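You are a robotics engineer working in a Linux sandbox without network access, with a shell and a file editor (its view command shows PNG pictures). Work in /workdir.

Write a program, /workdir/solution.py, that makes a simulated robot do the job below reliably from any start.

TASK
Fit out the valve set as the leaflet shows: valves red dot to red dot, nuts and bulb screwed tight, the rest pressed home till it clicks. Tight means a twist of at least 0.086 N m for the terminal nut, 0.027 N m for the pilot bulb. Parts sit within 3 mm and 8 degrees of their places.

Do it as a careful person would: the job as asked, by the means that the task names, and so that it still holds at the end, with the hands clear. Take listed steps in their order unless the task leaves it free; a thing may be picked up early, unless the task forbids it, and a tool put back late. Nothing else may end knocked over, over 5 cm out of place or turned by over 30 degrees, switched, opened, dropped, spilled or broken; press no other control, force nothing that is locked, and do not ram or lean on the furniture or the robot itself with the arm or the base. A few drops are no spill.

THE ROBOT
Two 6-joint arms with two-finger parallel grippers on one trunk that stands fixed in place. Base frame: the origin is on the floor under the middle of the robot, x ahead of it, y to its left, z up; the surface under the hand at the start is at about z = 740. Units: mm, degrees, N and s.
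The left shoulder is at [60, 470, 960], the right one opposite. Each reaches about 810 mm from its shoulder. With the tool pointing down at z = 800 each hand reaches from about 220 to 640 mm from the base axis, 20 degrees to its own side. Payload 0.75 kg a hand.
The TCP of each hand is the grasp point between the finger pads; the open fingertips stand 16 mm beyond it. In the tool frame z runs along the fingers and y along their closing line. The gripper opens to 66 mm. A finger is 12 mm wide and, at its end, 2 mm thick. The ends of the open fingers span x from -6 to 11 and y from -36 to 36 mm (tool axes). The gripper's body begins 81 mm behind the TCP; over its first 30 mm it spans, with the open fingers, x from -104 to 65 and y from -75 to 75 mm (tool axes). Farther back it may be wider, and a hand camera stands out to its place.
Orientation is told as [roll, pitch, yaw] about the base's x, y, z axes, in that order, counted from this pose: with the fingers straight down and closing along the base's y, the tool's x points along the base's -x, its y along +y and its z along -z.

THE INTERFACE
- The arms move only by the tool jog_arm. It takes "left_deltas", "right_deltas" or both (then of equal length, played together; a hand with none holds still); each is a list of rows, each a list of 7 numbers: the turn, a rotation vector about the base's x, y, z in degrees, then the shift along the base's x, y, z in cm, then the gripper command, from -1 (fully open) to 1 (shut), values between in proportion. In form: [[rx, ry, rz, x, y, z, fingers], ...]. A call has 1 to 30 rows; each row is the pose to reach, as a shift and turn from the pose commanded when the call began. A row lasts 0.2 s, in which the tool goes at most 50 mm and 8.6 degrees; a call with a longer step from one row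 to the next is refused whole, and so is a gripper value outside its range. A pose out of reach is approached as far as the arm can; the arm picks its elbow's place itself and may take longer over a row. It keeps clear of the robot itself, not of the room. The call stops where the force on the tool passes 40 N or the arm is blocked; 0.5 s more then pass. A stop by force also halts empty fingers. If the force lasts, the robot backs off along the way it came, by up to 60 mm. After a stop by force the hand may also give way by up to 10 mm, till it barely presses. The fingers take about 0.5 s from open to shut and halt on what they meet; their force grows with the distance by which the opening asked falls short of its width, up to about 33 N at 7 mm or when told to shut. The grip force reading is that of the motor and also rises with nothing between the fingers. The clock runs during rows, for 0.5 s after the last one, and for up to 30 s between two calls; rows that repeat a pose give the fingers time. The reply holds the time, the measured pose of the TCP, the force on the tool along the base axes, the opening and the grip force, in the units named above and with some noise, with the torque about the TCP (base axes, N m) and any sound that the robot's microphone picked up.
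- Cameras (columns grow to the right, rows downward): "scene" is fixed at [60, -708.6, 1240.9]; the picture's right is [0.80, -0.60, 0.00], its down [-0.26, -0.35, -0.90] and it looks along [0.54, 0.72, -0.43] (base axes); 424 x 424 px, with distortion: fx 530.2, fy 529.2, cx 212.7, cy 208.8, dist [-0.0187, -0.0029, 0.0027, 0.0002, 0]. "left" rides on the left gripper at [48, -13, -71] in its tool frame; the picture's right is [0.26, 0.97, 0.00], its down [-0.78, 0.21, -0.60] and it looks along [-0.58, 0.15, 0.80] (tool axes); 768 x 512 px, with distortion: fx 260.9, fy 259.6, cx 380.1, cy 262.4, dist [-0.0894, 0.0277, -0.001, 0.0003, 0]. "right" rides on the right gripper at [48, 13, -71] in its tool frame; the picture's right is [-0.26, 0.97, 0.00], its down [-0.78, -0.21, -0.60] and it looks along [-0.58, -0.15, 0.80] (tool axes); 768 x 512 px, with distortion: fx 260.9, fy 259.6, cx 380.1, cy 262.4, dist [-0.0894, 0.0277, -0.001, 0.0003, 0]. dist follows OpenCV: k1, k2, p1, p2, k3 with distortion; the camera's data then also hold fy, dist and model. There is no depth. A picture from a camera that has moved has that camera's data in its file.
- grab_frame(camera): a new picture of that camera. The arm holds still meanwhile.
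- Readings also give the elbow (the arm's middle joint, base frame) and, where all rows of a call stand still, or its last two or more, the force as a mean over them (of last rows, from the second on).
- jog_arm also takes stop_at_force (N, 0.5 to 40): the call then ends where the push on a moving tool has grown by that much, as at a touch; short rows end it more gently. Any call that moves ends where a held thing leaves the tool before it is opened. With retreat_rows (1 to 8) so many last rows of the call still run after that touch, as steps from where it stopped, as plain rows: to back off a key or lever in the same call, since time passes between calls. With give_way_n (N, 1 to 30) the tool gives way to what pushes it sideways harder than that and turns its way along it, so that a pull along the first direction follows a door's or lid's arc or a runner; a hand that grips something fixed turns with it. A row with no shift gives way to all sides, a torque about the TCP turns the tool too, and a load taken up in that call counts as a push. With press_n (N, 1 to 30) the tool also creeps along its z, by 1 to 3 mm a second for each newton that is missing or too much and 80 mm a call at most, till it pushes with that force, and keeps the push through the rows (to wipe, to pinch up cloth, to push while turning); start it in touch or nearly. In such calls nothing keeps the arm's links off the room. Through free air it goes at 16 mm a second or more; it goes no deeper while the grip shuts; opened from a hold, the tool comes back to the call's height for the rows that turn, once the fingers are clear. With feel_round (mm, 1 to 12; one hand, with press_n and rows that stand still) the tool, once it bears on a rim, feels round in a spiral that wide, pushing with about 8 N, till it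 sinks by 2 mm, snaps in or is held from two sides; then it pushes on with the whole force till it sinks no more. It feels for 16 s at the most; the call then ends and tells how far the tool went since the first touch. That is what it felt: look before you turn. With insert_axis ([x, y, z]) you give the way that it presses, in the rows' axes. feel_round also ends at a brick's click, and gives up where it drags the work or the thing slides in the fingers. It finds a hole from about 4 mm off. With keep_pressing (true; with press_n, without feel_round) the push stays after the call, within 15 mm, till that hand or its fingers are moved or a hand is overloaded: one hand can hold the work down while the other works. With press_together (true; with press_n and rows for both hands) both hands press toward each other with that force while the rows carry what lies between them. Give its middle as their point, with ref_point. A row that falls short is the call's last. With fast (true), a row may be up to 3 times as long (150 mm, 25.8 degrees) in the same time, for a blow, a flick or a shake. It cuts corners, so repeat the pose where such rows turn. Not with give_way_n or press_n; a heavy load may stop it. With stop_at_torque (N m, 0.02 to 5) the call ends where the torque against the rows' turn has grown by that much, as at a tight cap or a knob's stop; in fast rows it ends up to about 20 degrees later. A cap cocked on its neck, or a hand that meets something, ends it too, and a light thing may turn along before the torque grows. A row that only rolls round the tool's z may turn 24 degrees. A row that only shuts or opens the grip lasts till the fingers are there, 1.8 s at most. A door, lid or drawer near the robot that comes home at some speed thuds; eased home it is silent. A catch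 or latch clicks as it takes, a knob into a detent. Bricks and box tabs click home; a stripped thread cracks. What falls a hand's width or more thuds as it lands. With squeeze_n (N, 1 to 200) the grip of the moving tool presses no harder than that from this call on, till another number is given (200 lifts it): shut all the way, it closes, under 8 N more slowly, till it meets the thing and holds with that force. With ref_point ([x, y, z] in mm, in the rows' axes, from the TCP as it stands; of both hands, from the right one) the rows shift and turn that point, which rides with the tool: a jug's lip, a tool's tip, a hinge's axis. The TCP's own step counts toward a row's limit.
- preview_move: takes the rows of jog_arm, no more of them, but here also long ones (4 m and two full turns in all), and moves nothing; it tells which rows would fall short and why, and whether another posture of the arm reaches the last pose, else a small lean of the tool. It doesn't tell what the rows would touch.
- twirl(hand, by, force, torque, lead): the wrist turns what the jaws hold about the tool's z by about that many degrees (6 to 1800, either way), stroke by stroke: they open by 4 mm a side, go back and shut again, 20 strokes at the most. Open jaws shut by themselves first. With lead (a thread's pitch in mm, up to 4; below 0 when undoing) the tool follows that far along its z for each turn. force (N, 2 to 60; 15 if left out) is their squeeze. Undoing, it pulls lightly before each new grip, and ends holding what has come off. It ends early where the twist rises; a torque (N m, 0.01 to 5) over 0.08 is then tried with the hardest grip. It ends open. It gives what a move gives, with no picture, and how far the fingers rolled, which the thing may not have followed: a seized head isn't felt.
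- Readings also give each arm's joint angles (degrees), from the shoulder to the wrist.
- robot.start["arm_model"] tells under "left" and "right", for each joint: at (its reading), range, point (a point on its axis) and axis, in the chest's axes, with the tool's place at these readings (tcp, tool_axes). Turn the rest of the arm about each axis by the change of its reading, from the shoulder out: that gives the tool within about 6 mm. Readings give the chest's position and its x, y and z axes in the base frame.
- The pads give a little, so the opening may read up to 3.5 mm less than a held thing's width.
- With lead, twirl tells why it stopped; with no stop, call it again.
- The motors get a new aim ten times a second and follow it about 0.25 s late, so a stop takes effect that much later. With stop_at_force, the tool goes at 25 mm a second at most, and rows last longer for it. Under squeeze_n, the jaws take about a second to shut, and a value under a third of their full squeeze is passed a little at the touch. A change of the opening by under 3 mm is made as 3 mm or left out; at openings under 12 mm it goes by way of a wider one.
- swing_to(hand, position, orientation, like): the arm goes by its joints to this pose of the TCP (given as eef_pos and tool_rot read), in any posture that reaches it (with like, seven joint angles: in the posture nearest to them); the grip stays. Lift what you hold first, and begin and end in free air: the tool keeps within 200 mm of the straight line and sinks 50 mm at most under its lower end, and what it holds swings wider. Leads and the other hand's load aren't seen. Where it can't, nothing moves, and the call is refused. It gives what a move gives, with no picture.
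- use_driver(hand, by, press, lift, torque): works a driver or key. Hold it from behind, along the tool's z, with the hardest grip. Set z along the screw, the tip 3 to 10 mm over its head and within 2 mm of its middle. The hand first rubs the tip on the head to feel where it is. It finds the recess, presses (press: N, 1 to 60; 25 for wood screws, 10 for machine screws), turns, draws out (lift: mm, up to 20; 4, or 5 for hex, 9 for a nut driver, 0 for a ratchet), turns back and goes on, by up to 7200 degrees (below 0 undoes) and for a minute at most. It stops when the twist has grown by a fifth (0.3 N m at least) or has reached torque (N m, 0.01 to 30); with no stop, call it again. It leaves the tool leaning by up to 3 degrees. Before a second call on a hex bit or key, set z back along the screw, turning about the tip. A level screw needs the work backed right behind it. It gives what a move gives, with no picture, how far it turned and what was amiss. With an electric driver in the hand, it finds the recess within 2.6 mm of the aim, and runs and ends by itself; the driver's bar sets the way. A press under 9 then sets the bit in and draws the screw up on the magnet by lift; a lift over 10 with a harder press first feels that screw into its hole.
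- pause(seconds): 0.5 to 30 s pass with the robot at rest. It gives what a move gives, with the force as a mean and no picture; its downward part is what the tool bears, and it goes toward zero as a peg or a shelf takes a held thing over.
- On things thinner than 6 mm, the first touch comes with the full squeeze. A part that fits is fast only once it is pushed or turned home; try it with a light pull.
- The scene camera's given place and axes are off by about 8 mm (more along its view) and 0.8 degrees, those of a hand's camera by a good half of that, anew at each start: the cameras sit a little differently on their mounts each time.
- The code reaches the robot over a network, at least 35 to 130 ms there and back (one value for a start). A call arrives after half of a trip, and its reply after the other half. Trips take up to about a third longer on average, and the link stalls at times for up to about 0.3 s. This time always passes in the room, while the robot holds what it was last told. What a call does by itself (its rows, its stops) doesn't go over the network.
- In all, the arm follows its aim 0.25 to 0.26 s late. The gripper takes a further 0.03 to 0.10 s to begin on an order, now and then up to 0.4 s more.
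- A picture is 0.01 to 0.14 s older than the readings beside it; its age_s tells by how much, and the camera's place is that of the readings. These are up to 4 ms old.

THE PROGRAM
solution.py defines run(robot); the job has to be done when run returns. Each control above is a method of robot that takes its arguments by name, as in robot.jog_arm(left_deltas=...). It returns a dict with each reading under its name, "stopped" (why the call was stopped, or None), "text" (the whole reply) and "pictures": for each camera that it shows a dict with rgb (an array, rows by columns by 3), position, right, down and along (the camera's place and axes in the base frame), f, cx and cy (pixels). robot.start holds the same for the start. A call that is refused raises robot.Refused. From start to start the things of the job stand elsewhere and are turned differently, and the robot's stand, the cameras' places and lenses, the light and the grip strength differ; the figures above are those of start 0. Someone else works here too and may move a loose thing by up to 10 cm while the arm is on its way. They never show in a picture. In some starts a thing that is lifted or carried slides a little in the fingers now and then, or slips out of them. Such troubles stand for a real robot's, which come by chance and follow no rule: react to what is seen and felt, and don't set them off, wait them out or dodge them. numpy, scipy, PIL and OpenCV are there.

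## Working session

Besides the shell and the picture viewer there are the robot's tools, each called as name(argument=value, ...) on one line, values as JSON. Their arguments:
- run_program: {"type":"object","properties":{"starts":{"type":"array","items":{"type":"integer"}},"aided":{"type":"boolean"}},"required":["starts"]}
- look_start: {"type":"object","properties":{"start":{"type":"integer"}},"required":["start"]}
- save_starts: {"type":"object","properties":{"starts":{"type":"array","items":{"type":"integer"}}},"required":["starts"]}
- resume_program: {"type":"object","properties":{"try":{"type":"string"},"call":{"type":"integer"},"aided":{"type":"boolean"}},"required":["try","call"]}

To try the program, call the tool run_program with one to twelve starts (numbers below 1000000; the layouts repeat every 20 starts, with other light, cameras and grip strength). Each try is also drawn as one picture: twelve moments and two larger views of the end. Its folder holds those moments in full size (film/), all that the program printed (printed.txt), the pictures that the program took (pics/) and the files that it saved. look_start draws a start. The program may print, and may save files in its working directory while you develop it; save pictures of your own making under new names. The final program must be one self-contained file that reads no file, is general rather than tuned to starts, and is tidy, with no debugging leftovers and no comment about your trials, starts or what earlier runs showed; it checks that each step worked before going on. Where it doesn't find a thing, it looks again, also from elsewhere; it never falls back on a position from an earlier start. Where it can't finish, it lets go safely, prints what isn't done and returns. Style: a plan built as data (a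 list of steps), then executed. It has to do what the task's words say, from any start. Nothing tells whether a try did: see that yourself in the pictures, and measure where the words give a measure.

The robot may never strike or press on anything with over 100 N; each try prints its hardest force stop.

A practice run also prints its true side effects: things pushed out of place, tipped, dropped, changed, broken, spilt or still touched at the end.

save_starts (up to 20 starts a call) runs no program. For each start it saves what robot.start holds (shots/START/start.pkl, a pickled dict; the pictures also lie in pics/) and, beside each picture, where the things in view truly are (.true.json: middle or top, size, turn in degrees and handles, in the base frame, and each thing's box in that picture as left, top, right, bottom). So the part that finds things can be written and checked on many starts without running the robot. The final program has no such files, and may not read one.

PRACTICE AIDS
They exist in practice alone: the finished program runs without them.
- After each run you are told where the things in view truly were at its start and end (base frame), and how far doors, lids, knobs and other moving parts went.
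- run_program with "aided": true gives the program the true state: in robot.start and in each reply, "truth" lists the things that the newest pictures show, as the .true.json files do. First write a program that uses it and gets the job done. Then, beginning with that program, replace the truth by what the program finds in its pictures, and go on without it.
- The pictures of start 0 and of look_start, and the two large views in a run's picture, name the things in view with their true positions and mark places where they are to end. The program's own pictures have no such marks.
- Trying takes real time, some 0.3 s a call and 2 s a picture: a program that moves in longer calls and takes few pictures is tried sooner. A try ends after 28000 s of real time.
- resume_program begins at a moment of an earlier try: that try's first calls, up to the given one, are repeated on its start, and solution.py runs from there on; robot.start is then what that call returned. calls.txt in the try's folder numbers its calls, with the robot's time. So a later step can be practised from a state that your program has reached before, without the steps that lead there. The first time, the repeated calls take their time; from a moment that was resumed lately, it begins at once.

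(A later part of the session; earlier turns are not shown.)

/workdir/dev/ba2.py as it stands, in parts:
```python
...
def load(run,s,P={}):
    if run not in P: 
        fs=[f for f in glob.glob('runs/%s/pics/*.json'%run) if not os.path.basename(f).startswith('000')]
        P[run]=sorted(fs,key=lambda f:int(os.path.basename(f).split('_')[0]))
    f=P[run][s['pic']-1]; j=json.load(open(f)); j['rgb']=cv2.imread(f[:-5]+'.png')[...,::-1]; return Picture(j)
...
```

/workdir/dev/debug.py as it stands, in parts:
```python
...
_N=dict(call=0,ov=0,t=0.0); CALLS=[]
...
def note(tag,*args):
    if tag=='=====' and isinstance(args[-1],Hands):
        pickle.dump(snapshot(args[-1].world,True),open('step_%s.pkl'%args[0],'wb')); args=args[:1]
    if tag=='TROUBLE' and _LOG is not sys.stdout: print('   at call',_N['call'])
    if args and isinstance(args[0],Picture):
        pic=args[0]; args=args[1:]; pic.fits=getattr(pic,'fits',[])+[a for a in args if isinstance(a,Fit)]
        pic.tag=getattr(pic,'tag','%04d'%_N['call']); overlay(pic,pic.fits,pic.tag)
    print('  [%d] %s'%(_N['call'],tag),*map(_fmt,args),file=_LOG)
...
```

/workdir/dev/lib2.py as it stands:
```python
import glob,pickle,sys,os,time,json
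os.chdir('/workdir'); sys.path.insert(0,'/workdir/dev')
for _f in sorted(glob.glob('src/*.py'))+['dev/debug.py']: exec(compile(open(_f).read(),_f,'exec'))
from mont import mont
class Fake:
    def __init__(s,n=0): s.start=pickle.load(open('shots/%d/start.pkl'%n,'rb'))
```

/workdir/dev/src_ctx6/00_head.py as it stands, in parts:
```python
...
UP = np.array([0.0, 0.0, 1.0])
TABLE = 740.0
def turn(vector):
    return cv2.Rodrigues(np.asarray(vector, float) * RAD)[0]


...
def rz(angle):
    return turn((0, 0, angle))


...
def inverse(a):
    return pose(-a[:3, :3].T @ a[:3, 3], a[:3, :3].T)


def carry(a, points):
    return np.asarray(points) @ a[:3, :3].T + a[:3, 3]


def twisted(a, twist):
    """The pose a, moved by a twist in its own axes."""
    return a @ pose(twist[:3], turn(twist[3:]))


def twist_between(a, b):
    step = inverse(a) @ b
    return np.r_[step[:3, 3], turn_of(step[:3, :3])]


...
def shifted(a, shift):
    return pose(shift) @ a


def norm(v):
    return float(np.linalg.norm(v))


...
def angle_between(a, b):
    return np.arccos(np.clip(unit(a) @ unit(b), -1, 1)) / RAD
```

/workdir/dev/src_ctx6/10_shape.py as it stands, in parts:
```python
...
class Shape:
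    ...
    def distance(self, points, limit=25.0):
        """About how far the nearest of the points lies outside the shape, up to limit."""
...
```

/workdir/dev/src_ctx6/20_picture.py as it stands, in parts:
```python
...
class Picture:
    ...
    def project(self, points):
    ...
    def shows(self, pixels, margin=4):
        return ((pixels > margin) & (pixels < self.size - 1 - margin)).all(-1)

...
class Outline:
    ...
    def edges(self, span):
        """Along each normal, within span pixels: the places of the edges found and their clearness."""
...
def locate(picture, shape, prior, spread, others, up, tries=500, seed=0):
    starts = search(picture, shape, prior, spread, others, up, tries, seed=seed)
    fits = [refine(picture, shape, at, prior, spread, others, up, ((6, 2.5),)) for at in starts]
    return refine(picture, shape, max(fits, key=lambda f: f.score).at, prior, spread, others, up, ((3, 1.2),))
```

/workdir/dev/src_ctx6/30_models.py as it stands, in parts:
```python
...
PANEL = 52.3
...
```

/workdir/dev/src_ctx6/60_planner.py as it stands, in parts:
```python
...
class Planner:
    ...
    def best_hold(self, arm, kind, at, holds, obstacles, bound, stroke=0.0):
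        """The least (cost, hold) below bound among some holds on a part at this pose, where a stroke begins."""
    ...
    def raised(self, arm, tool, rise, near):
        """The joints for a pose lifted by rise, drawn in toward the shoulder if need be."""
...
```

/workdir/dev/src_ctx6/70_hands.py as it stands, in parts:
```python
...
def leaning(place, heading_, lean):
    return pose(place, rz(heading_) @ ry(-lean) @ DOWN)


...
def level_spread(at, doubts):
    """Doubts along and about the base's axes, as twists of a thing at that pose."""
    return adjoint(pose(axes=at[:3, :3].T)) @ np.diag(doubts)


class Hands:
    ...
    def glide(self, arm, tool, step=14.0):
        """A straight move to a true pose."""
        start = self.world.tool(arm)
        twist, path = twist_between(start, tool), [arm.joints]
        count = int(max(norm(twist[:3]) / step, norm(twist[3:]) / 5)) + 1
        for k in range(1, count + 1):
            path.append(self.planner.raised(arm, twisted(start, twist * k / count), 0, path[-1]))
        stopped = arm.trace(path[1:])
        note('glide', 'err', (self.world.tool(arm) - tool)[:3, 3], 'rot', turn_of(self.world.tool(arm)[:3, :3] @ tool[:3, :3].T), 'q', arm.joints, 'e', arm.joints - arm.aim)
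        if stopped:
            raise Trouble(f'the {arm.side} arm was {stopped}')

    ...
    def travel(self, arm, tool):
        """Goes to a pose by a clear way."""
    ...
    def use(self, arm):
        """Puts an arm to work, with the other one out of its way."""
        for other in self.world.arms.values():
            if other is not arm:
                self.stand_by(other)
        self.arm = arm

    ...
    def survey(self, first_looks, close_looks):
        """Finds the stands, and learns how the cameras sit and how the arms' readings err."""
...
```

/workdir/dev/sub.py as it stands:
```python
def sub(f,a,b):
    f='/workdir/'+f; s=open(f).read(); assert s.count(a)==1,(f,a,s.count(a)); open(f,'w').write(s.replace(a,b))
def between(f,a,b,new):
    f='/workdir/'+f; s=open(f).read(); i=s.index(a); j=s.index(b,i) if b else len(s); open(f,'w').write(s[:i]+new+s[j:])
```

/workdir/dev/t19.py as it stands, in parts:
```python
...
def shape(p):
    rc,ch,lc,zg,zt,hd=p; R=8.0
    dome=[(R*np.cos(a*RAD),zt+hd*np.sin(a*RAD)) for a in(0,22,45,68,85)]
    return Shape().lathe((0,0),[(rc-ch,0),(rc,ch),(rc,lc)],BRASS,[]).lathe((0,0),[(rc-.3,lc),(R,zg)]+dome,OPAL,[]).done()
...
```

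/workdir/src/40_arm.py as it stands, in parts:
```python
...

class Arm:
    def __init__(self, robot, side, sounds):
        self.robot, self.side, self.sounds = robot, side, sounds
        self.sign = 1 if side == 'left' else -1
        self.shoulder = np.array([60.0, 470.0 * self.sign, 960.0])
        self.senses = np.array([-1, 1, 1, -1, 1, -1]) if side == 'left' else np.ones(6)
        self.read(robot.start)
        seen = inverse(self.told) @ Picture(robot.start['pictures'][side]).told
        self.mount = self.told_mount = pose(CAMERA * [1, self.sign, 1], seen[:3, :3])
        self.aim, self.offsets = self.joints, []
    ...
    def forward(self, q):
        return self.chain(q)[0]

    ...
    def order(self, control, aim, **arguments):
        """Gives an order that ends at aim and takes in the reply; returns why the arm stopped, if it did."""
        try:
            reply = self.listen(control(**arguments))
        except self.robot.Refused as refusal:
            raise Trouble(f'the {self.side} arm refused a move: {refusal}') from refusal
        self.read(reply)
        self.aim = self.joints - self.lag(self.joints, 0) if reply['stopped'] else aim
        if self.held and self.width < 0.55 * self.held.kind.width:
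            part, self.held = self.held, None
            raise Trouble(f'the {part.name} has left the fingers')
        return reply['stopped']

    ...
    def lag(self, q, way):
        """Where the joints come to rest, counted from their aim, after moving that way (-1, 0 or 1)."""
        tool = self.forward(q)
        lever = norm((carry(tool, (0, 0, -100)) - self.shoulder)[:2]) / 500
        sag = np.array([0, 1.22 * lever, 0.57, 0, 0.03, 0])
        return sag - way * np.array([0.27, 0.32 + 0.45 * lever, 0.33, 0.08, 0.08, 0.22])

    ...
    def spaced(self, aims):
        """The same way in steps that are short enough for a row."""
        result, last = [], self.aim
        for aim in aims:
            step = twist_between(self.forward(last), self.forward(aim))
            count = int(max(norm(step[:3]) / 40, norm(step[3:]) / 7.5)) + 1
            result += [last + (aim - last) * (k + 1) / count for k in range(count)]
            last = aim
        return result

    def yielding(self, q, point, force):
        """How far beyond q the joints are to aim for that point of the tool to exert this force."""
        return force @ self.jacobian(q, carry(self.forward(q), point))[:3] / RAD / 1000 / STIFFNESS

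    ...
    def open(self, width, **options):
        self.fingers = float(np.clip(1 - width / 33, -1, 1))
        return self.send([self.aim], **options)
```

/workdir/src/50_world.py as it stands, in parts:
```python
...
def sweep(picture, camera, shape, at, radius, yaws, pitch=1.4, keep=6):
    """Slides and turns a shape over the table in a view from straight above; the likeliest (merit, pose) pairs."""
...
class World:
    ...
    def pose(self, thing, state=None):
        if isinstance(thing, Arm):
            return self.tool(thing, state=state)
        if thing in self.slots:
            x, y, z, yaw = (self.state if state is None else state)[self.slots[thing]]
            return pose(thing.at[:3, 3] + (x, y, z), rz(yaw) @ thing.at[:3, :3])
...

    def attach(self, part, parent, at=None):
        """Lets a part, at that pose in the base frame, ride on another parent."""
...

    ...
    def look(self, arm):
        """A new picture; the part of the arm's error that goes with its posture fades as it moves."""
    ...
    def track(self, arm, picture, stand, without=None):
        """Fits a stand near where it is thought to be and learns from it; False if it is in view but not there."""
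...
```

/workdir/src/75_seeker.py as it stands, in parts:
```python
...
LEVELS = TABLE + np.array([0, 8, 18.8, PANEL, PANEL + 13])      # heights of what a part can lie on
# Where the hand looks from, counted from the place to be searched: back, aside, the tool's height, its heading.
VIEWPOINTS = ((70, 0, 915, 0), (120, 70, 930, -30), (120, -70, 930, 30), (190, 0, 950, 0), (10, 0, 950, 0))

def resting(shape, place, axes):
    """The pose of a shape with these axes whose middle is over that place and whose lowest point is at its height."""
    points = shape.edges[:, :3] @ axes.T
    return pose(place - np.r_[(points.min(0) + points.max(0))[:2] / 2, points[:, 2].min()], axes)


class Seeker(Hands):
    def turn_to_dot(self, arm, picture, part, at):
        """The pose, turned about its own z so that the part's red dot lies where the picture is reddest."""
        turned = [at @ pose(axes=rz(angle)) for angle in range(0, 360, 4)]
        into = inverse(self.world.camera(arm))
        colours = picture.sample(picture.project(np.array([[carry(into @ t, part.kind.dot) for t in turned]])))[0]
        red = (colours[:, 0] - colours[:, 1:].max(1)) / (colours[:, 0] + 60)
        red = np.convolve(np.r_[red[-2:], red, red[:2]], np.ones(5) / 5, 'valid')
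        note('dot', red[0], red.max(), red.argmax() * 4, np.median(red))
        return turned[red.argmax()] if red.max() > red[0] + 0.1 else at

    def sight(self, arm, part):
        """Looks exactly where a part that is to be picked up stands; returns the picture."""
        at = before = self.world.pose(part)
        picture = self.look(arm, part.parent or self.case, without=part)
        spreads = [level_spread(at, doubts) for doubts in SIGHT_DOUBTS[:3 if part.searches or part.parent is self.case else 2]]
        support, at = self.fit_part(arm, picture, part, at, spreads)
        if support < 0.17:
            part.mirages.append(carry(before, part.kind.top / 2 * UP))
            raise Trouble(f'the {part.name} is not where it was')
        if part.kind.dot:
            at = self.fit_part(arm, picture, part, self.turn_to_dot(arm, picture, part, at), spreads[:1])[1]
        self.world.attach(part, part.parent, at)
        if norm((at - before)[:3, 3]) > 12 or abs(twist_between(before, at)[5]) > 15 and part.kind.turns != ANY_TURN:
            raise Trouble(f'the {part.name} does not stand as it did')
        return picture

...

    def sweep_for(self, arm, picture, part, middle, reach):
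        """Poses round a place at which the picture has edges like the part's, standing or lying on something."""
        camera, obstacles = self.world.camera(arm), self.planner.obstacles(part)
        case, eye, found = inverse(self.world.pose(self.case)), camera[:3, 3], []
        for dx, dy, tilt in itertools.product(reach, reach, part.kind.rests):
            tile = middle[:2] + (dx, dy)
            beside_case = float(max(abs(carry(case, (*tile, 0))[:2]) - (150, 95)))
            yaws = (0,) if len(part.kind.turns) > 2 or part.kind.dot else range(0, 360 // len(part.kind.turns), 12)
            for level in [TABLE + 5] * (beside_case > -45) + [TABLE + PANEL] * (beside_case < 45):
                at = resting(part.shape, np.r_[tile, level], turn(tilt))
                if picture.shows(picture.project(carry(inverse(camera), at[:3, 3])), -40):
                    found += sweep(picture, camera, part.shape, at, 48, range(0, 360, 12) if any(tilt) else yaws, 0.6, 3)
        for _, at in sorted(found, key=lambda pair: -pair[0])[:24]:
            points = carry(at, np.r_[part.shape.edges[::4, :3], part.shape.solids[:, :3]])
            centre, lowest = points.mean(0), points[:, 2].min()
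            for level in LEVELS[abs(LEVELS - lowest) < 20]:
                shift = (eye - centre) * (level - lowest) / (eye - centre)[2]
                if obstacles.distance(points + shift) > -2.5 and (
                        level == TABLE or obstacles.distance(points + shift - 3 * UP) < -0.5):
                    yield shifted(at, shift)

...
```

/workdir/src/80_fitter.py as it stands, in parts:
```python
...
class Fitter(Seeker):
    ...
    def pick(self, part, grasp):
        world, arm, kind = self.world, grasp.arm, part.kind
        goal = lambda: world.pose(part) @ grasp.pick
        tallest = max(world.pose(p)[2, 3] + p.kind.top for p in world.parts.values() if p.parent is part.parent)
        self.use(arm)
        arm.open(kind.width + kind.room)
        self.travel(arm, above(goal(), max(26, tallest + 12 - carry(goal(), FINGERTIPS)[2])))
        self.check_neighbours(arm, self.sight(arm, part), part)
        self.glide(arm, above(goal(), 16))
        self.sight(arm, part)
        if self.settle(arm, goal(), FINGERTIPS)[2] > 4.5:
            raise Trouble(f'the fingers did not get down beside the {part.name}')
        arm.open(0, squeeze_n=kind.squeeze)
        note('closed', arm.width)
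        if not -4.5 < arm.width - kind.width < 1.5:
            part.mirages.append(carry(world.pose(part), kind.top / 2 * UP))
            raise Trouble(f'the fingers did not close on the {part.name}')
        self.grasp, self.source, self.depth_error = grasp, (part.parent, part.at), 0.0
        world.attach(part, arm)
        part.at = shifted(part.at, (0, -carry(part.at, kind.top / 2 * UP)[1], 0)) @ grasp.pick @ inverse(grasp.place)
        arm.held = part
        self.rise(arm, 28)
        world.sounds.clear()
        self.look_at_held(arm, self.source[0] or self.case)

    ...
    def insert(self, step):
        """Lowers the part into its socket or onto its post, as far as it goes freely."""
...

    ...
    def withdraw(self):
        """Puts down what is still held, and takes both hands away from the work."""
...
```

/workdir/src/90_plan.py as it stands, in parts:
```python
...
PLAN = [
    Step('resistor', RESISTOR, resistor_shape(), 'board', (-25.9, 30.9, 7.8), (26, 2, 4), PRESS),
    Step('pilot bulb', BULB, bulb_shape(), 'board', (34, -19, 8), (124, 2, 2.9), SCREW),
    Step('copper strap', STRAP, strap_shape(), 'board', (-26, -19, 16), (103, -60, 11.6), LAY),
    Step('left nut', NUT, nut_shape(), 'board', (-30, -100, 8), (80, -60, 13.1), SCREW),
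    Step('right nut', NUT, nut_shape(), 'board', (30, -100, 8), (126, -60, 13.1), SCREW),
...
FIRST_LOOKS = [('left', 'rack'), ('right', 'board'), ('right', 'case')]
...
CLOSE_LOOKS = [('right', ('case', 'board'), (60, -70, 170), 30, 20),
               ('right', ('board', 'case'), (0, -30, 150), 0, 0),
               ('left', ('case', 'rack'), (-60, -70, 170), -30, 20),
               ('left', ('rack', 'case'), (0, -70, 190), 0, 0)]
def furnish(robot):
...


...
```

```bash
cd /workdir; cat dev/t30.py; ls -la /tmp/cands*.pkl; cat dev/x_valves.py; cat dev/build.py; ls runs | tail -30
```

```text
# data for telling true from false matches
from ba2 import *
import lib2
W=furnish(Fake()); F=Fitter(W,PLAN); rng=np.random.default_rng(int(sys.argv[1])); lib2.note=lambda *a:0
def feats(pic,o,fit,others,up):
    px=fit.outline.pixels; lo,hi=px.min(0),px.max(0)
    g=lo+(hi-lo)*(np.indices((16,16)).reshape(2,-1).T+.5)/16; rays=pic.rays(g)
    s=Sight([(o.shape,fit.at)]+others); _,which,facing=s.cast(rays); own=(which>=0)&(which<s.first[1])
    if own.sum()<4: return None
    s0=Sight(others); _,w0,f0=s0.cast(rays[own])
    return dict(obs=pic.sample(g[None])[0][own],exp=s.colours(which,facing,up)[own],rel=s.solids[which[own],7],bg=s0.colours(w0,f0,up),bgk=w0>=0,mean=pic.image.mean((0,1)))
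out=[]
for run in sys.argv[2:]:
    S=snaps(run); seen=set()
    for s in S:
        key=(s['part'],s['why'])
        if s['why'] not in('sight','seen_seated') or key in seen: continue
        seen.add(key)
        if rng.random()<.45: continue
        restore(W,s); arm=W.arms[s['side']]; pic=load(run,s); cam=W.camera(arm); up=cam[2,:3]
        if arm.held: continue
        W.parts[s['part']].parent,W.parts[s['part']].at=None,s['result'][1]
        c=[o for o in W.parts.values() if norm((W.pose(o)-cam)[:3,3])<260 and pic.shows(pic.project(carry(inverse(cam),W.pose(o)[:3,3])),30) and Outline(pic,o.shape,inverse(cam)@W.pose(o),W.others(arm,o),up).count>30]
        if not c: continue
        o=c[rng.integers(len(c))]; true=W.pose(o); last=true[:3,3]+rz(rng.uniform(0,360))[:,0]*rng.uniform(20,100); t=time.time()
        others=W.others(arm,o); rows=[]
        for k,at in enumerate([true,*F.sweep_for(arm,pic,o,last,(-90,0,90))]):
            fit=locate(pic,o.shape,inverse(cam)@at,level_spread(at,(3,3,1,2,2,7)),others,up)
            if fit.count<15 or fit.outline is None: continue
            m=o.kind.top/2*UP; d=norm(carry(cam@fit.at,m)-carry(true,m)); tilt=angle_between((cam@fit.at)[:3,2],UP)
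            rows.append(dict(k=k,d=d,tilt=tilt,sup=fit.support,n=fit.count,score=fit.score,f=feats(pic,o,fit,others,up),place=carry(cam@fit.at,m)))
        out.append(dict(run=run,call=s['call'],part=o.name,rows=rows,dist=norm((true-cam)[:3,3]),t=time.time()-t))
    pickle.dump(out,open('/tmp/cands%s.pkl'%sys.argv[1],'wb'))
-rw-r--r-- 1 agent agent 23469538 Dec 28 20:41 /tmp/cands0.pkl
-rw-r--r-- 1 agent agent 21006987 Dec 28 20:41 /tmp/cands1.pkl
def run(robot):
    fitter=Fitter(furnish(robot),PLAN); fitter.survey(FIRST_LOOKS,CLOSE_LOOKS)
    for st in PLAN:
        if not any(k in st.name for k in ('valve','coil','wheel')): continue
        note('=====',st.name,fitter)
        try: fitter.carry_out(st)
        except Trouble as t: print('FAILED',st.name,t); break
    fitter.withdraw()
import glob,sys,re
extra=sys.argv[1:]
src=sorted(glob.glob('/workdir/src/*.py'))
text='\n\n'.join(open(f).read().strip('\n')+'\n' for f in src)
if extra==['final']:
    text=''.join(l for l in text.splitlines(True) if not l.strip().startswith('note('))
else:
    text+='\n\n'+open('/workdir/dev/debug.py').read()
    for f in extra: text+='\n\n'+open('/workdir/dev/'+f).read()
    text+='\n_run=run\ndef run(robot):\n    c=time.process_time()\n    try: _run(Spy(robot))\n    finally: print("cpu %.0f calls %d"%(time.process_time()-c,_N["call"]))\n'
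compile(text,'solution.py','exec'); open('/workdir/solution.py','w').write(text); print(len(text.splitlines()),'lines')
014_start28
014_start34
014_start37
015_start22
015_start28
015_start37
016_start200
016_start201
016_start203
016_start217
017_start304
017_start305
017_start306
017_start307
017_start308
017_start309
017_start310
017_start311
017_start312
017_start313
017_start315
017_start316
018_start304
018_start305
018_start307
018_start308
018_start310
018_start312
018_start313
018_start316
```

```bash
cd /workdir; ls dev; cat dev/debug*.py 2>/dev/null | head -120; cat dev/sub.py; cat dev/odd.sh
```

```text
ba.py
ba2.json
ba2.py
board1.pkl
brief.sh
build.py
case1.pkl
case2.pkl
case3.pkl
debug.py
err1.pkl
finds.py
geo.py
jaw1.pkl
jaw2.pkl
kin.py
kin0.py
lib.py
lib2.py
models.py
mont.py
odd.sh
ov.py
plot.py
pushes.py
rack1.pkl
rect.py
sights.py
src_ctx4
src_ctx5
src_ctx6
steps.sh
sub.py
t1.py
t10.py
t11.py
t12.py
t13.py
t14.py
t15.py
t16.py
t17.py
t18.py
t19.py
t2.py
t20.py
t21.py
t22.py
t23.py
t24.py
t25.py
t26.py
t3.py
t30.py
t4.py
t5.py
t6.py
t7.py
t8.py
t9.py
x1.py
x2.py
x3.py
x4.py
x4a.py
x5.py
x6.py
x7.py
x_base.py
x_valves.py
import time, pickle, os, sys
np.set_printoptions(precision=2,suppress=True,linewidth=220)
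_LOG=open('log.txt','w',buffering=1) if os.path.basename(os.getcwd())!='workdir' else sys.stdout
_N=dict(call=0,ov=0,t=0.0); CALLS=[]
def _fmt(a):
    if isinstance(a,Fit): return 'sup %.2f n %d'%(a.support,a.count)
    if isinstance(a,(float,np.floating)): return '%.2f'%a
    if isinstance(a,Thing): return a.name
    return str(a)
def overlay(pic,fits,name):
    im=cv2.resize((((pic.rgb/255.)**.7)*255).astype('u1'),None,fx=2,fy=2,interpolation=cv2.INTER_CUBIC)
    for o in fits:
        if o.outline is None: continue
        px=pic.project(carry(o.at,o.outline.points))
        for p,t,n in zip(px,o.trust,o.outline.normal):
            a=((p+.5)*2-.5); d=n[::-1]*[-1,1]*1.2
            cv2.line(im,tuple(((a-d)*16).astype(int)),tuple(((a+d)*16).astype(int)),(0,255,0) if t>.15 else (255,0,255),1,cv2.LINE_AA,4)
    os.makedirs('ov',exist_ok=True); cv2.imwrite('ov/%s.jpg'%name,im[::-1,::-1,::-1],[cv2.IMWRITE_JPEG_QUALITY,88])
def note(tag,*args):
    if tag=='=====' and isinstance(args[-1],Hands):
        pickle.dump(snapshot(args[-1].world,True),open('step_%s.pkl'%args[0],'wb')); args=args[:1]
    if tag=='TROUBLE' and _LOG is not sys.stdout: print('   at call',_N['call'])
    if args and isinstance(args[0],Picture):
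        pic=args[0]; args=args[1:]; pic.fits=getattr(pic,'fits',[])+[a for a in args if isinstance(a,Fit)]
        pic.tag=getattr(pic,'tag','%04d'%_N['call']); overlay(pic,pic.fits,pic.tag)
    print('  [%d] %s'%(_N['call'],tag),*map(_fmt,args),file=_LOG)
class Spy:
    def __init__(s,robot): s._r=robot; s.start=robot.start; s.Refused=robot.Refused; s.last=robot.start
    def __getattr__(s,name):
        f=getattr(s._r,name)
        def call(**kw):
            try: r=f(**kw)
            except s.Refused as e:
                print('REFUSED',name,e,file=_LOG); raise
            _N['call']+=1; _N['pics']=_N.get('pics',0)+(name=='grab_frame')
            if 'truth' in r: s.truth=r['truth']
            if 'time' not in r and ('heard' in r.get('text','') or _N['call']<4): print(_N['call'],'grab',list(r),r.get('text'),file=_LOG)
            if 'time' in r:
                k=kw.get('hand') or ('left' if 'left_deltas' in kw else 'right'); s.last=r
                extra=[l for l in r['text'].split('\n') if l and not l.startswith(('left_','right_','time','chest','left joints','right joints','truth'))]
                opt={a:b for a,b in kw.items() if a not in('hand','left_deltas','right_deltas','position','orientation','like')}
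                print('%d %s %s%s t%.1f'%(_N['call'],name[:5],k[0],len(kw.get(k+'_deltas',[])) or '',r['time']),r[k+'_eef_pos'],'F',r[k+'_ft_force'],'T',r[k+'_wrist_torque'],'w',r[k+'_grip_width'],r[k+'_grasp_force'],opt or '',r['stopped'] or '',extra or '',file=_LOG)
            return r
        return call
def snapshot(W,full=False):
    name=lambda p: None if p is None else getattr(p,'side',None) or p.name
    d=dict(call=_N['call'],state=W.state.copy(),arms={s:dict(mount=a.mount,told_mount=a.told_mount,aim=a.aim,joints=a.joints,width=a.width,fingers=a.fingers,held=name(a.held),last=W.last_look.get(a),offsets=list(a.offsets[-30:])) for s,a in W.arms.items()},
           things={t.name:(name(t.parent),t.at) for t in [*W.stands.values(),*W.parts.values()]})
    if full: d['variance']=W.variance.copy()
    return d
def restore(W,d):
    get=lambda n: None if n is None else {**W.arms,**W.stands,**W.parts}[n]
    W.state=d['state'].copy()
    if 'variance' in d: W.variance=d['variance'].copy()
    for s,v in d['arms'].items():
        a=W.arms[s]; a.mount,a.told_mount,a.aim,a.joints,a.width,a.fingers,a.held=[v[k] for k in('mount','told_mount','aim','joints','width','fingers')]+[get(v['held'])]
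        W.mount_fits[a]=[Fit(inverse(a.mount),np.eye(6)*100,.8,100,10)]
        a.offsets=list(v.get('offsets',[]))
        if v['last'] is not None: W.last_look[a]=v['last']
    for n,(p,at) in d['things'].items(): get(n).parent,get(n).at=get(p),at
if _LOG is not sys.stdout:
    _fit_part=Hands.fit_part
    def _spy_fit(self,arm,picture,part,*spreads):
        r=_fit_part(self,arm,picture,part,*spreads)
        with open('snaps.pkl','ab') as f: pickle.dump(dict(snapshot(self.world),side=arm.side,part=part.name,result=r,prior=spreads[0],why=sys._getframe(1).f_code.co_name,pic=_N.get('pics',0)),f)
        return r
    Hands.fit_part=_spy_fit
def begin(robot,resume=None):
    """resume=(run,step name)"""
    if resume:
        d=pickle.load(open('/workdir/runs/%s/step_%s.pkl'%resume,'rb')); robot.start=dict(robot.start,pictures=pickle.load(open('/workdir/shots/0/start.pkl','rb'))['pictures'])
    F=Fitter(furnish(robot),PLAN)
    if resume: restore(F.world,d); _N['call']=d['call']
    else: F.survey(FIRST_LOOKS,CLOSE_LOOKS)
    return F
def mark(F,st):
    note('=====',st.name); pickle.dump(snapshot(F.world,True),open('step_%s.pkl'%st.name,'wb'))
def sub(f,a,b):
    f='/workdir/'+f; s=open(f).read(); assert s.count(a)==1,(f,a,s.count(a)); open(f,'w').write(s.replace(a,b))
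def between(f,a,b,new):
    f='/workdir/'+f; s=open(f).read(); i=s.index(a); j=s.index(b,i) if b else len(s); open(f,'w').write(s[:i]+new+s[j:])
#!/bin/bash
# the unusual lines of some runs
for r in "$@"; do echo "== $r: misses $(grep -c '\] missed' $r/log.txt) refused $(grep -c REFUSED $r/log.txt) creep $(grep -c creep $r/log.txt)"
grep -E "=====|TROUBLE|FOUND|held [12]|thud|crack|stopped in|not seen|\] push (34|42)|tight" $r/log.txt | sed -E 's/^[0-9]+ (jog_a|swing).*(heard: [a-z, ]+).*/<\2>/; s/^([0-9]+) (jog_a|swing).*(stopped[^(]*\([a-z ]*\): [^(;]{0,60}).*/\1 <\3>/; s/ +/ /g' | awk '/=====/{h=$3" "$4; next} {print "  " h ":" $0}' | grep -v "tight" | cut -c1-170; done
```

```bash
cd /workdir; cat > dev/t31.py <<'E'
import pickle,numpy as np,collections
np.set_printoptions(precision=2,suppress=True,linewidth=200)
D=pickle.load(open('/tmp/cands0.pkl','rb'))+pickle.load(open('/tmp/cands1.pkl','rb'))
print(len(D),'mean t',np.mean([d['t'] for d in D]))
kind=lambda n:n.split()[-1]
def chroma(c): 
    l=np.log(c+20); return l-l.mean(-1,keepdims=True)
def cost(f):
    if f is None: return np.nan,np.nan
    w=f['rel']+1e-3
    o,e=np.log(f['obs']+25),np.log(f['exp']+25)
    d=o-e
    lum=d.mean(1); ch=np.linalg.norm(d-lum[:,None],axis=1)
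    return np.average(np.minimum(abs(lum),1),weights=w),np.average(np.minimum(ch,.5),weights=w)
by=collections.defaultdict(list)
for d in D: by[kind(d['part'])].append(d)
for k,ds in by.items():
    T=[];Fa=[];hit=0;top=0
    for d in ds:
        rows=d['rows']
        tr=[r for r in rows if r['k']>0 and r['d']<5 and r['tilt']<20]
        fa=[r for r in rows if r['d']>12]
        hit+=bool(tr)
        if rows and rows[0]['k']==0: T.append((rows[0]['sup'],rows[0]['score'],*cost(rows[0]['f'])))
        if fa:
            b=max(fa,key=lambda r:r['score']*(r['sup']>.33)); Fa.append((b['sup'],b['score'],*cost(b['f'])))
        c=[r for r in rows if r['k']>0 and r['sup']>.33 and r['n']>=20]
        if c and max(c,key=lambda r:r['score'])['d']<6: top+=1
    T,Fa=np.array(T),np.array(Fa)
    print(k,len(ds),'swept',hit,'top',top)
    print('   true  ',*[np.nanpercentile(T[:,i],[5,25,50,75,95]) for i in range(4)])
    print('   false ',*[np.nanpercentile(Fa[:,i],[5,25,50,75,95]) for i in range(4)])
E
python dev/t31.py
```

```text
268 mean t 2.85142307317079
wheel 35 swept 33 top 32
   true   [0.47 0.62 0.67 0.73 0.8 ] [14.95 21.04 28.52 31.38 35.2 ] [0.27 0.31 0.34 0.4  0.46] [0.1  0.12 0.14 0.15 0.19]
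   false  [0.13 0.25 0.34 0.47 0.68] [-4.02  1.65  5.77  9.53 16.4 ] [0.21 0.34 0.51 0.66 0.72] [0.12 0.17 0.19 0.27 0.43]
resistor 19 swept 16 top 17
   true   [0.58 0.66 0.69 0.7  0.72] [15.1  22.38 25.21 27.89 28.44] [0.18 0.28 0.34 0.41 0.48] [0.1  0.11 0.12 0.14 0.16]
   false  [0.24 0.34 0.39 0.45 0.58] [ 1.96  5.05  6.74  8.56 15.31] [0.33 0.44 0.6  0.69 0.87] [0.27 0.35 0.38 0.41 0.46]
strap 11 swept 9 top 9
   true   [0.53 0.67 0.7  0.72 0.84] [16.32 22.59 23.7  24.4  26.9 ] [0.26 0.39 0.65 0.72 0.79] [0.05 0.11 0.17 0.31 0.43]
   false  [0.17 0.19 0.24 0.41 0.52] [-2.19 -1.46  1.63  7.31 10.4 ] [0.3  0.4  0.51 0.66 0.76] [0.11 0.27 0.38 0.38 0.48]
bulb 22 swept 14 top 13
   true   [0.6  0.66 0.75 0.82 0.9 ] [16.3  18.32 21.32 23.89 26.61] [0.13 0.19 0.24 0.32 0.4 ] [0.04 0.05 0.06 0.07 0.08]
   false  [0.26 0.36 0.4  0.42 0.46] [1.64 5.23 7.08 7.99 8.86] [0.22 0.28 0.4  0.61 0.74] [0.08 0.12 0.16 0.21 0.42]
knob 29 swept 26 top 26
   true   [0.49 0.53 0.59 0.72 0.77] [10.7  12.16 13.28 22.8  26.2 ] [0.08 0.1  0.13 0.14 0.23] [0.03 0.05 0.06 0.08 0.1 ]
   false  [0.22 0.37 0.42 0.44 0.52] [-0.19  5.96  7.26  7.85  9.72] [0.2  0.34 0.53 0.71 0.8 ] [0.08 0.2  0.24 0.3  0.38]
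condenser 26 swept 19 top 19
   true   [0.54 0.6  0.73 0.78 0.87] [13.95 17.81 23.33 27.79 33.04] [0.11 0.18 0.26 0.37 0.54] [0.05 0.09 0.12 0.14 0.2 ]
   false  [0.33 0.36 0.41 0.49 0.64] [ 2.31  6.09  8.76 12.16 14.95] [0.17 0.23 0.33 0.47 0.89] [0.08 0.11 0.16 0.31 0.34]
valve 68 swept 32 top 32
   true   [0.45 0.54 0.59 0.64 0.72] [11.47 16.   19.   22.5  32.24] [0.17 0.28 0.46 0.57 0.75] [0.06 0.13 0.19 0.29 0.4 ]
   false  [0.23 0.34 0.38 0.44 0.55] [ 0.15  2.99  6.69  8.56 11.72] [0.17 0.26 0.42 0.64 0.89] [0.08 0.13 0.31 0.44 0.49]
coil 42 swept 14 top 13
   true   [0.51 0.53 0.57 0.61 0.7 ] [15.04 17.87 20.23 23.71 27.15] [0.2  0.25 0.33 0.39 0.46] [0.11 0.15 0.16 0.18 0.21]
   false  [0.14 0.31 0.36 0.39 0.56] [-5.14  1.78  5.92  8.37 12.57] [0.24 0.29 0.41 0.49 0.78] [0.19 0.23 0.33 0.42 0.49]
nut 16 swept 14 top 11
   true   [0.54 0.59 0.65 0.7  0.76] [14.92 16.28 20.02 23.   25.25] [0.29 0.42 0.47 0.56 0.61] [0.15 0.15 0.17 0.19 0.21]
   false  [0.41 0.47 0.5  0.69 0.81] [ 6.29  8.02  9.   11.6  22.69] [0.13 0.2  0.31 0.48 0.57] [0.12 0.22 0.29 0.36 0.47]
```

```bash
cd /workdir; grep -n -E "REFUSED|out of reach" runs/017_start316/log.txt | cut -c1-330 | head -20; grep -c "out of reach" runs/01[678]_start*/log.txt | tr '\n' ' '
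```

```text
1686:REFUSED swing_to it found no way there; nothing moved
runs/016_start200/log.txt:0 runs/016_start201/log.txt:0 runs/016_start203/log.txt:1 runs/016_start217/log.txt:0 runs/017_start304/log.txt:0 runs/017_start305/log.txt:1 runs/017_start306/log.txt:0 runs/017_start307/log.txt:0 runs/017_start308/log.txt:2 runs/017_start309/log.txt:0 runs/017_start310/log.txt:0 runs/017_start311/log.txt:1 runs/017_start312/log.txt:0 runs/017_start313/log.txt:0 runs/017_start315/log.txt:0 runs/017_start316/log.txt:0 runs/018_start304/log.txt:0 runs/018_start305/log.txt:0 runs/018_start307/log.txt:0 runs/018_start308/log.txt:0 runs/018_start310/log.txt:0 runs/018_start312/log.txt:0 runs/018_start313/log.txt:0 runs/018_start316/log.txt:2 
```

```bash
cd /workdir; grep -n -B8 -A14 -E "out of reach" runs/018_start316/log.txt | cut -c1-420 | head -50; for r in 016_start203 017_start305 017_start308 017_start311; do echo $r; grep -h "out of reach" runs/$r/log.txt | cut -c1-420; done
```

```text
422-185 jog_a l4 t205.7 [415.3, 225.5, 841.7] F [2.4, -1.6, -3.9] T [-0.06, -0.09, 0.03] w 38.5 33.0   
423-  [185] glide err [-1.18 -1.65  2.84] rot [-0.19  0.22 -0.44] q [-35.08  14.7  135.71  -3.62 -18.89   4.3 ] e [ 0.19  0.91  0.24  1.18  0.72 -1.19]
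424-  [186] track rack sup 0.58 n 272 [ 0.29 -0.12 -0.13 -0.01 -0.11 -0.01]
425-  [186] part third valve sup 0.53 n 176 score 20.38 [ 0.35  0.19 -0.08  0.4  -0.41  0.08]
426-  [186] held 0 depth -0.19 change [ 0.13 -0.01  0.03  0.03 -0.55 -0.17]
427-187 jog_a l8 t208.6 [416.0, 214.0, 957.1] F [-1.1, -0.3, -2.9] T [0.04, 0.12, -0.01] w 38.5 32.9   
428-  [187] glide err [ -0.38 -11.56  10.58] rot [-3.1  -2.72 -1.55] q [-35.74  -3.12 130.96  -8.53  -0.34   9.37] e [ -0.48   1.26   1.35  98.55  -1.68 -98.98]
429-REFUSED swing_to it found no way there; nothing moved
430:188 jog_a l26 t209.5 [415.9, 212.9, 958.3] F [-1.3, -0.5, -3.3] T [-0.03, -0.02, 0.02] w 38.5 33.0   ["left hand out of reach, approached as far as the arm can: row 1 (row 1: the arm can't take that pose from this posture; short by 16.0 mm and 2.0 degrees)"]
431-REFUSED jog_arm row 8 steps farther than a row can; nothing moved
432-  [188] TROUBLE the left arm refused a move: row 8 steps farther than a row can; nothing moved
433:189 jog_a l8 t210.4 [416.6, 212.1, 959.2] F [-0.3, -0.2, -3.1] T [-0.02, -0.04, -0.02] w 38.5 33.4   ["left hand out of reach, approached as far as the arm can: row 1 (row 1: the arm can't take that pose from this posture; short by 33.0 mm and 3.0 degrees)"]
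434-190 swing l t213.0 [564.0, -44.4, 928.3] F [-7.7, 8.9, -1.3] T [-0.1, -0.04, -0.05] w 38.5 33.3   
435-191 jog_a l5 t214.6 [564.3, -45.3, 895.3] F [1.1, -1.1, 2.3] T [0.07, 0.07, 0.03] w 38.5 32.8   
436-  [191] glide err [-0.63  0.05 -0.97] rot [0.16 0.29 0.05] q [-49.01  55.68  44.26  21.89  34.96 -24.63] e [ 0.24  0.77  0.07 -0.35  0.49  0.38]
437-  [192] track case sup 0.81 n 195 [-1.24 -0.6   0.11 -0.24  0.2   0.04]
438-  [192] part third valve sup 0.60 n 176 score 26.66 [ 0.15  0.17 -0.14  0.03 -0.02 -0.1 ]
439-  [192] held 0 depth -0.00 change [ 0.04 -0.07  0.04  0.09 -0.04  0.06]
440-193 jog_a l4 t216.3 [564.9, -44.7, 877.2] F [2.2, -1.8, 1.3] T [0.08, 0.09, -0.01] w 38.5 32.8   
441-  [193] glide err [-0.2  -0.3  -0.09] rot [0.07 0.26 0.08] q [-49.02  56.98  45.2   23.59  33.11 -26.53] e [ 0.18  0.84 -0.2  -0.47  0.59  0.47]
442-  [194] track case sup 0.72 n 282 [-0.13 -0.14  0.04 -0.24  0.02 -0.06]
443-  [194] part third valve sup 0.57 n 176 score 25.04 [ 0.06  0.1  -0.02  0.24 -0.09  0.61]
444-  [194] held 0 depth -0.13 change [ 0.06  0.01  0.01 -0.5  -0.25 -0.35]
445-195 jog_a l3 t217.7 [562.3, -44.3, 869.2] F [-6.8, 6.3, 1.4] T [-0.02, -0.06, 0.02] w 38.5 33.1   
446-  [195] glide err [-2.93  0.19 -4.49] rot [0.48 0.68 0.02] q [-48.93  57.29  45.62  22.03  33.01 -24.82] e [-0.44  0.76  0.52 -0.19  0.58 -0.18]
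447-  [195] FOOT 17.50 [-3.77  0.8  12.94] probe [0. 0.] drift [0. 0. 0.]
016_start203
776 jog_a l8 t1165.3 [412.1, 242.0, 949.8] F [1.7, 1.9, -2.9] T [-0.02, -0.06, -0.04] w 38.6 32.8   ["left hand out of reach, approached as far as the arm can: row 6 (row 6: the arm can't take that pose from this posture; short by 6.0 mm and 0.0 degrees)"]
017_start305
  [856] TROUBLE the second valve is out of reach
017_start308
  [978] TROUBLE the third valve is out of reach
  [982] TROUBLE the third valve is out of reach
017_start311
  [126] TROUBLE the resistor is out of reach
```

```bash
cd /workdir; cp -r src dev/src_ctx7; cat > /tmp/e.py <<'E'
import sys; sys.path.insert(0,'/workdir/dev')
from sub import *
between('src/40_arm.py','''        result, last = [], self.aim
        for aim in aims:''','''    def yielding''','''        result, ahead = [self.aim], list(aims)[::-1]
        while ahead:
            step = twist_between(self.forward(result[-1]), self.forward(ahead[-1]))
            if norm(step[:3]) < 42 and norm(step[3:]) < 7.8:
                result.append(ahead.pop())
            else:
                ahead.append((result[-1] + ahead[-1]) / 2)
        return result[1:]

''')
sub('src/40_arm.py','''        self.aim = self.joints - self.lag(self.joints, 0) if reply['stopped'] else aim
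''','''        self.aim = self.joints - self.lag(self.joints, 0) if reply['stopped'] else rolled_near(aim, self.joints, 4)
''')
sub('src/40_arm.py','''class Arm:
''','''def rolled_near(q, near, limit):
    """A straight wrist lets the forearm's roll stand in for the hand's: keeps it within limit of that in near."""
    excess = q[3] - np.clip(q[3], near[3] - limit, near[3] + limit)
    return q + np.array([0, 0, 0, -excess, 0, excess]) * (abs(q[4]) < 8)


class Arm:
''')
sub('src/70_hands.py','''            path.append(self.planner.raised(arm, twisted(start, twist * k / count), 0, path[-1]))
''','''            q = self.planner.raised(arm, twisted(start, twist * k / count), 0, path[-1])
            path.append(rolled_near(q, path[-1], 12))
''')
E
python /tmp/e.py; grep -h "glide err" runs/01[678]_start*/log.txt | python -c "
import sys,re,numpy as np
Q=[];E=[];R=[]
for l in sys.stdin:
    a=re.findall(r'\[([-\d. e]+)\]',l)
    R.append([float(x) for x in a[1].split()]);Q.append([float(x) for x in a[3].split()]);E.append([float(x) for x in a[4].split()])
Q,E,R=map(np.array,(Q,E,R)); np.set_printoptions(precision=1,suppress=True,linewidth=200)
print(len(Q)); m=abs(Q[:,4])<8; print(m.sum()); 
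for q,e,r in zip(Q[m],E[m],R[m]): print(q,e,r)
print((abs(E[:,3])>4).sum(), np.percentile(abs(E[:,3]),[50,90,99,99.9]))
" | cut -c1-150 | tail -45
```

```text
5680
4
[-32.7  -5.4 134.7  27.7  -0.8 -21.7] [ -0.2   1.8   1.7 -76.3   0.1  76.2] [5.  4.1 0.4]
[ -20.1    4.4  121.7 -113.7   -3.9  111.7] [ 0.2  1.6  1.   1.3  0.1 -1.1] [-0.   0.2  0.5]
[-35.5  -2.6 130.5 -18.6   1.5  20.1] [ -0.4   1.    0.8  47.   -0.1 -47.4] [-2.5 -8.1  7. ]
[-35.7  -3.1 131.   -8.5  -0.3   9.4] [ -0.5   1.3   1.4  98.5  -1.7 -99. ] [ -0.4 -11.6  10.6]
3 [0.2 0.5 1.  2. ]
```

```bash
cd /workdir; cat > /tmp/e.py <<'E'
import sys; sys.path.insert(0,'/workdir/dev')
from sub import *
f='src/75_seeker.py'
between(f,'# Where the hand looks from','\n\ndef resting','''FAINT, CLEAR, PLAIN = 2.5, 8.5, 15.0    # scores of a match: at the least, sure from close by, sure from afar
''')
between(f,'    def sweep_for',None,'''    def look_over(self, part, spot, distance, heading_=0):
        """Looks at a spot from about that far off, between the open fingers of the hand that gets there best."""
        world, kind, obstacles = self.world, replace(part.kind, width=66, room=0), self.planner.obstacles()
        views = [((lean / 20) ** 2 + ((yaw - heading_) / 40) ** 2 + more / 20,
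                  leaning((0, 0, 0), yaw, lean) @ pose((distance / 5, 0, -distance - more)))
                 for lean in range(0, 61, 12) for yaw in range(-100, 101, 25) for more in range(0, 121, 30)]
        best = {arm: self.planner.best_hold(arm, kind, pose(spot), views, obstacles, 60) for arm in world.arms.values()}
        arm = min(best, key=lambda a: best[a][0] - (a is self.arm))
        if best[arm][1] is None:
            return None
        self.use(arm)
        self.travel(arm, pose(spot) @ best[arm][1])
        arm.open(66)
        picture = self.look(arm, self.case, without=part)
        for stand in world.stands.values():
            if stand is not self.case:
                world.track(arm, picture, stand, part)
        return picture

    def sweep_for(self, picture, part, spot):
        """Poses round a spot at which the picture has edges like the part's, standing or lying on something."""
        camera, obstacles = self.world.camera(self.arm), self.planner.obstacles(part)
        case, eye, found = inverse(self.world.pose(self.case)), camera[:3, 3], []
        for dx, dy, tilt in itertools.product((-90, 0, 90), (-90, 0, 90), part.kind.rests):
            tile = spot[:2] + (dx, dy)
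            beside_case = float(max(abs(carry(case, (*tile, 0))[:2]) - (150, 95)))
            yaws = (0,) if len(part.kind.turns) > 2 or part.kind.dot else range(0, 360 // len(part.kind.turns), 12)
            for level in [TABLE + 5] * (beside_case > -45) + [TABLE + PANEL] * (beside_case < 45):
                at = resting(part.shape, np.r_[tile, level], turn(tilt))
                if picture.shows(picture.project(carry(inverse(camera), at[:3, 3])), -40):
                    found += sweep(picture, camera, part.shape, at, 48, range(0, 360, 12) if any(tilt) else yaws, 0.6, 3)
        for _, at in sorted(found, key=lambda pair: -pair[0])[:24]:
            points = carry(at, np.r_[part.shape.edges[::4, :3], part.shape.solids[:, :3]])
            centre, lowest = points.mean(0), points[:, 2].min()
            for level in LEVELS[abs(LEVELS - lowest) < 20]:
                shift = (eye - centre) * (level - lowest) / (eye - centre)[2]
                if obstacles.distance(points + shift) > -2.5 - part.kind.sunk / 4 and (
                        level == TABLE or obstacles.distance(points + shift - 3 * UP) < -0.5):
                    yield shifted(at, shift)

    def matches(self, picture, part, poses):
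        """How well the part fits the picture near each of these poses: (score, pose) pairs, the best first."""
        world, camera, found = self.world, self.world.camera(self.arm), []
        others = world.others(self.arm, part)
        taken = [world.pose(other)[:2, 3] for other in world.parts.values() if other is not part and not other.lost]
        for at in poses:
            spread = level_spread(at, (3, 3, 1, 2, 2, 7))
            fit = locate(picture, part.shape, inverse(camera) @ at, spread, others, camera[2, :3])
            at = camera @ fit.at
            note('match', part.name, fit, 'score', fit.score, at[:3, 3], 'tilt', angle_between(at[:3, 2], UP))
            if fit.count >= 20 and min(norm(at[:2, 3] - place) for place in taken) > 10:
                score = fit.score * min(1, fit.support / 0.45)
                found.append((score * 0.6 ** sum(norm(at[:3, 3] - place) < 8 for place in part.mirages), at, fit))
        found.sort(key=lambda pair: -pair[0])
        note('best', picture, *[f[2] for f in found[:3]], np.array([f[0] for f in found[:3]]))
        found = [f[:2] for f in found]
        return [(score, self.turn_to_dot(picture, part, at)) for score, at in found if score > FAINT]

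    def sightings(self, part, likely):
        """Looks at the likely poses and all around; yields (score, pose) for each match, after a closer look at it."""
        last, known = likely[0][:3, 3], []
        spots = [at[:3, 3] for at in likely] + [last + 130 * rz(angle)[:, 0] for angle in range(0, 360, 60)]
        for spot, heading_ in zip(sorted(spots, key=lambda s: norm(s - last)), itertools.cycle((0, 50, -50))):
            picture = self.look_over(part, spot + part.kind.top / 2 * UP, 110, heading_)
            if picture is None:
                continue
            found = self.matches(picture, part, [*likely, *self.sweep_for(picture, part, spot)])
            if found and found[0][0] > PLAIN:
                yield found[0]
            fresh = (at for _, at in found if all(norm(at[:3, 3] - place) > 8 for place in known))
            for at in itertools.islice(fresh, 2):
                known.append(at[:3, 3])
                picture = self.look_over(part, carry(at, part.kind.top / 2 * UP), 40 + part.kind.top / 2)
                yield from self.matches(picture, part, [at]) if picture else ()

    def seek(self, part, likely):
        """Takes the first clear sighting of a part, or else the best one; tells whether there was any."""
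        world, best = self.world, (0, None)
        part.searches += 1
        for sighting in self.sightings(part, likely):
            best = max(best, sighting, key=lambda pair: pair[0])
            if best[0] > CLEAR:
                break
        if best[0]:
            points = carry(best[1], part.shape.edges[::4, :3])
            under = [s for s in world.stands.values() if s.shape.distance(carry(inverse(world.pose(s)), points)) < 3]
            world.attach(part, under[0] if under else None, best[1])
            note('FOUND', part, best[0], part.parent, best[1][:3, 3], 'tilt', angle_between(best[1][:3, 2], UP), 'moved', norm((best[1] - likely[0])[:3, 3]))
            part.lost = False
        return not part.lost
''')
sub(f,'''    def turn_to_dot(self, arm, picture, part, at):
        """The pose, turned about its own z so that the part's red dot lies where the picture is reddest."""
''','''    def turn_to_dot(self, picture, part, at):
        """The pose, turned about its own z so that the part's red dot lies where the picture is reddest."""
        if not part.kind.dot:
            return at
''')
sub(f,'into = inverse(self.world.camera(arm))','into = inverse(self.world.camera(self.arm))')
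sub(f,'self.turn_to_dot(arm, picture, part, at), spreads','self.turn_to_dot(picture, part, at), spreads')
sub(f,'part.mirages.append(carry(before, part.kind.top / 2 * UP))','part.mirages.append(before[:3, 3])')
sub('src/80_fitter.py','part.mirages.append(carry(world.pose(part), kind.top / 2 * UP))','part.mirages.append(world.pose(part)[:3, 3])')
E
python /tmp/e.py
cat > dev/x_seek.py <<'E'
def run(robot):
    F=Fitter(furnish(robot),PLAN); F.survey(FIRST_LOOKS,CLOSE_LOOKS); W=F.world
    rng=np.random.default_rng(int(abs(robot.start['left_eef_pos'][0])*10))
    for st in PLAN:
        if st.name in ('right wheel','yellow coil','red coil','second valve','first valve'): continue
        p=W.parts[st.name]; true=W.pose(p); keep=(p.parent,p.at)
        note('=====',st.name)
        W.attach(p,p.parent,shifted(true,rz(rng.uniform(0,360))[:,0]*rng.uniform(25,100))); p.lost=True
        c,t,n=_N['call'],time.process_time(),_N.get('pics',0)
        try: ok=F.seek(p,[W.pose(p)])
        except Trouble as e: ok=str(e)
        at=W.pose(p)
        print(st.name,ok,'off %.1f tilt %.0f yaw %.0f pics %d cpu %.0f'%(norm((at-true)[:3,3]),angle_between(at[:3,2],UP),twist_between(true,at)[5],_N['pics']-n,time.process_time()-t))
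        p.parent,p.at=keep; p.lost=False
    F.withdraw()
E
python dev/build.py x_seek.py
```

```text
2102 lines
```

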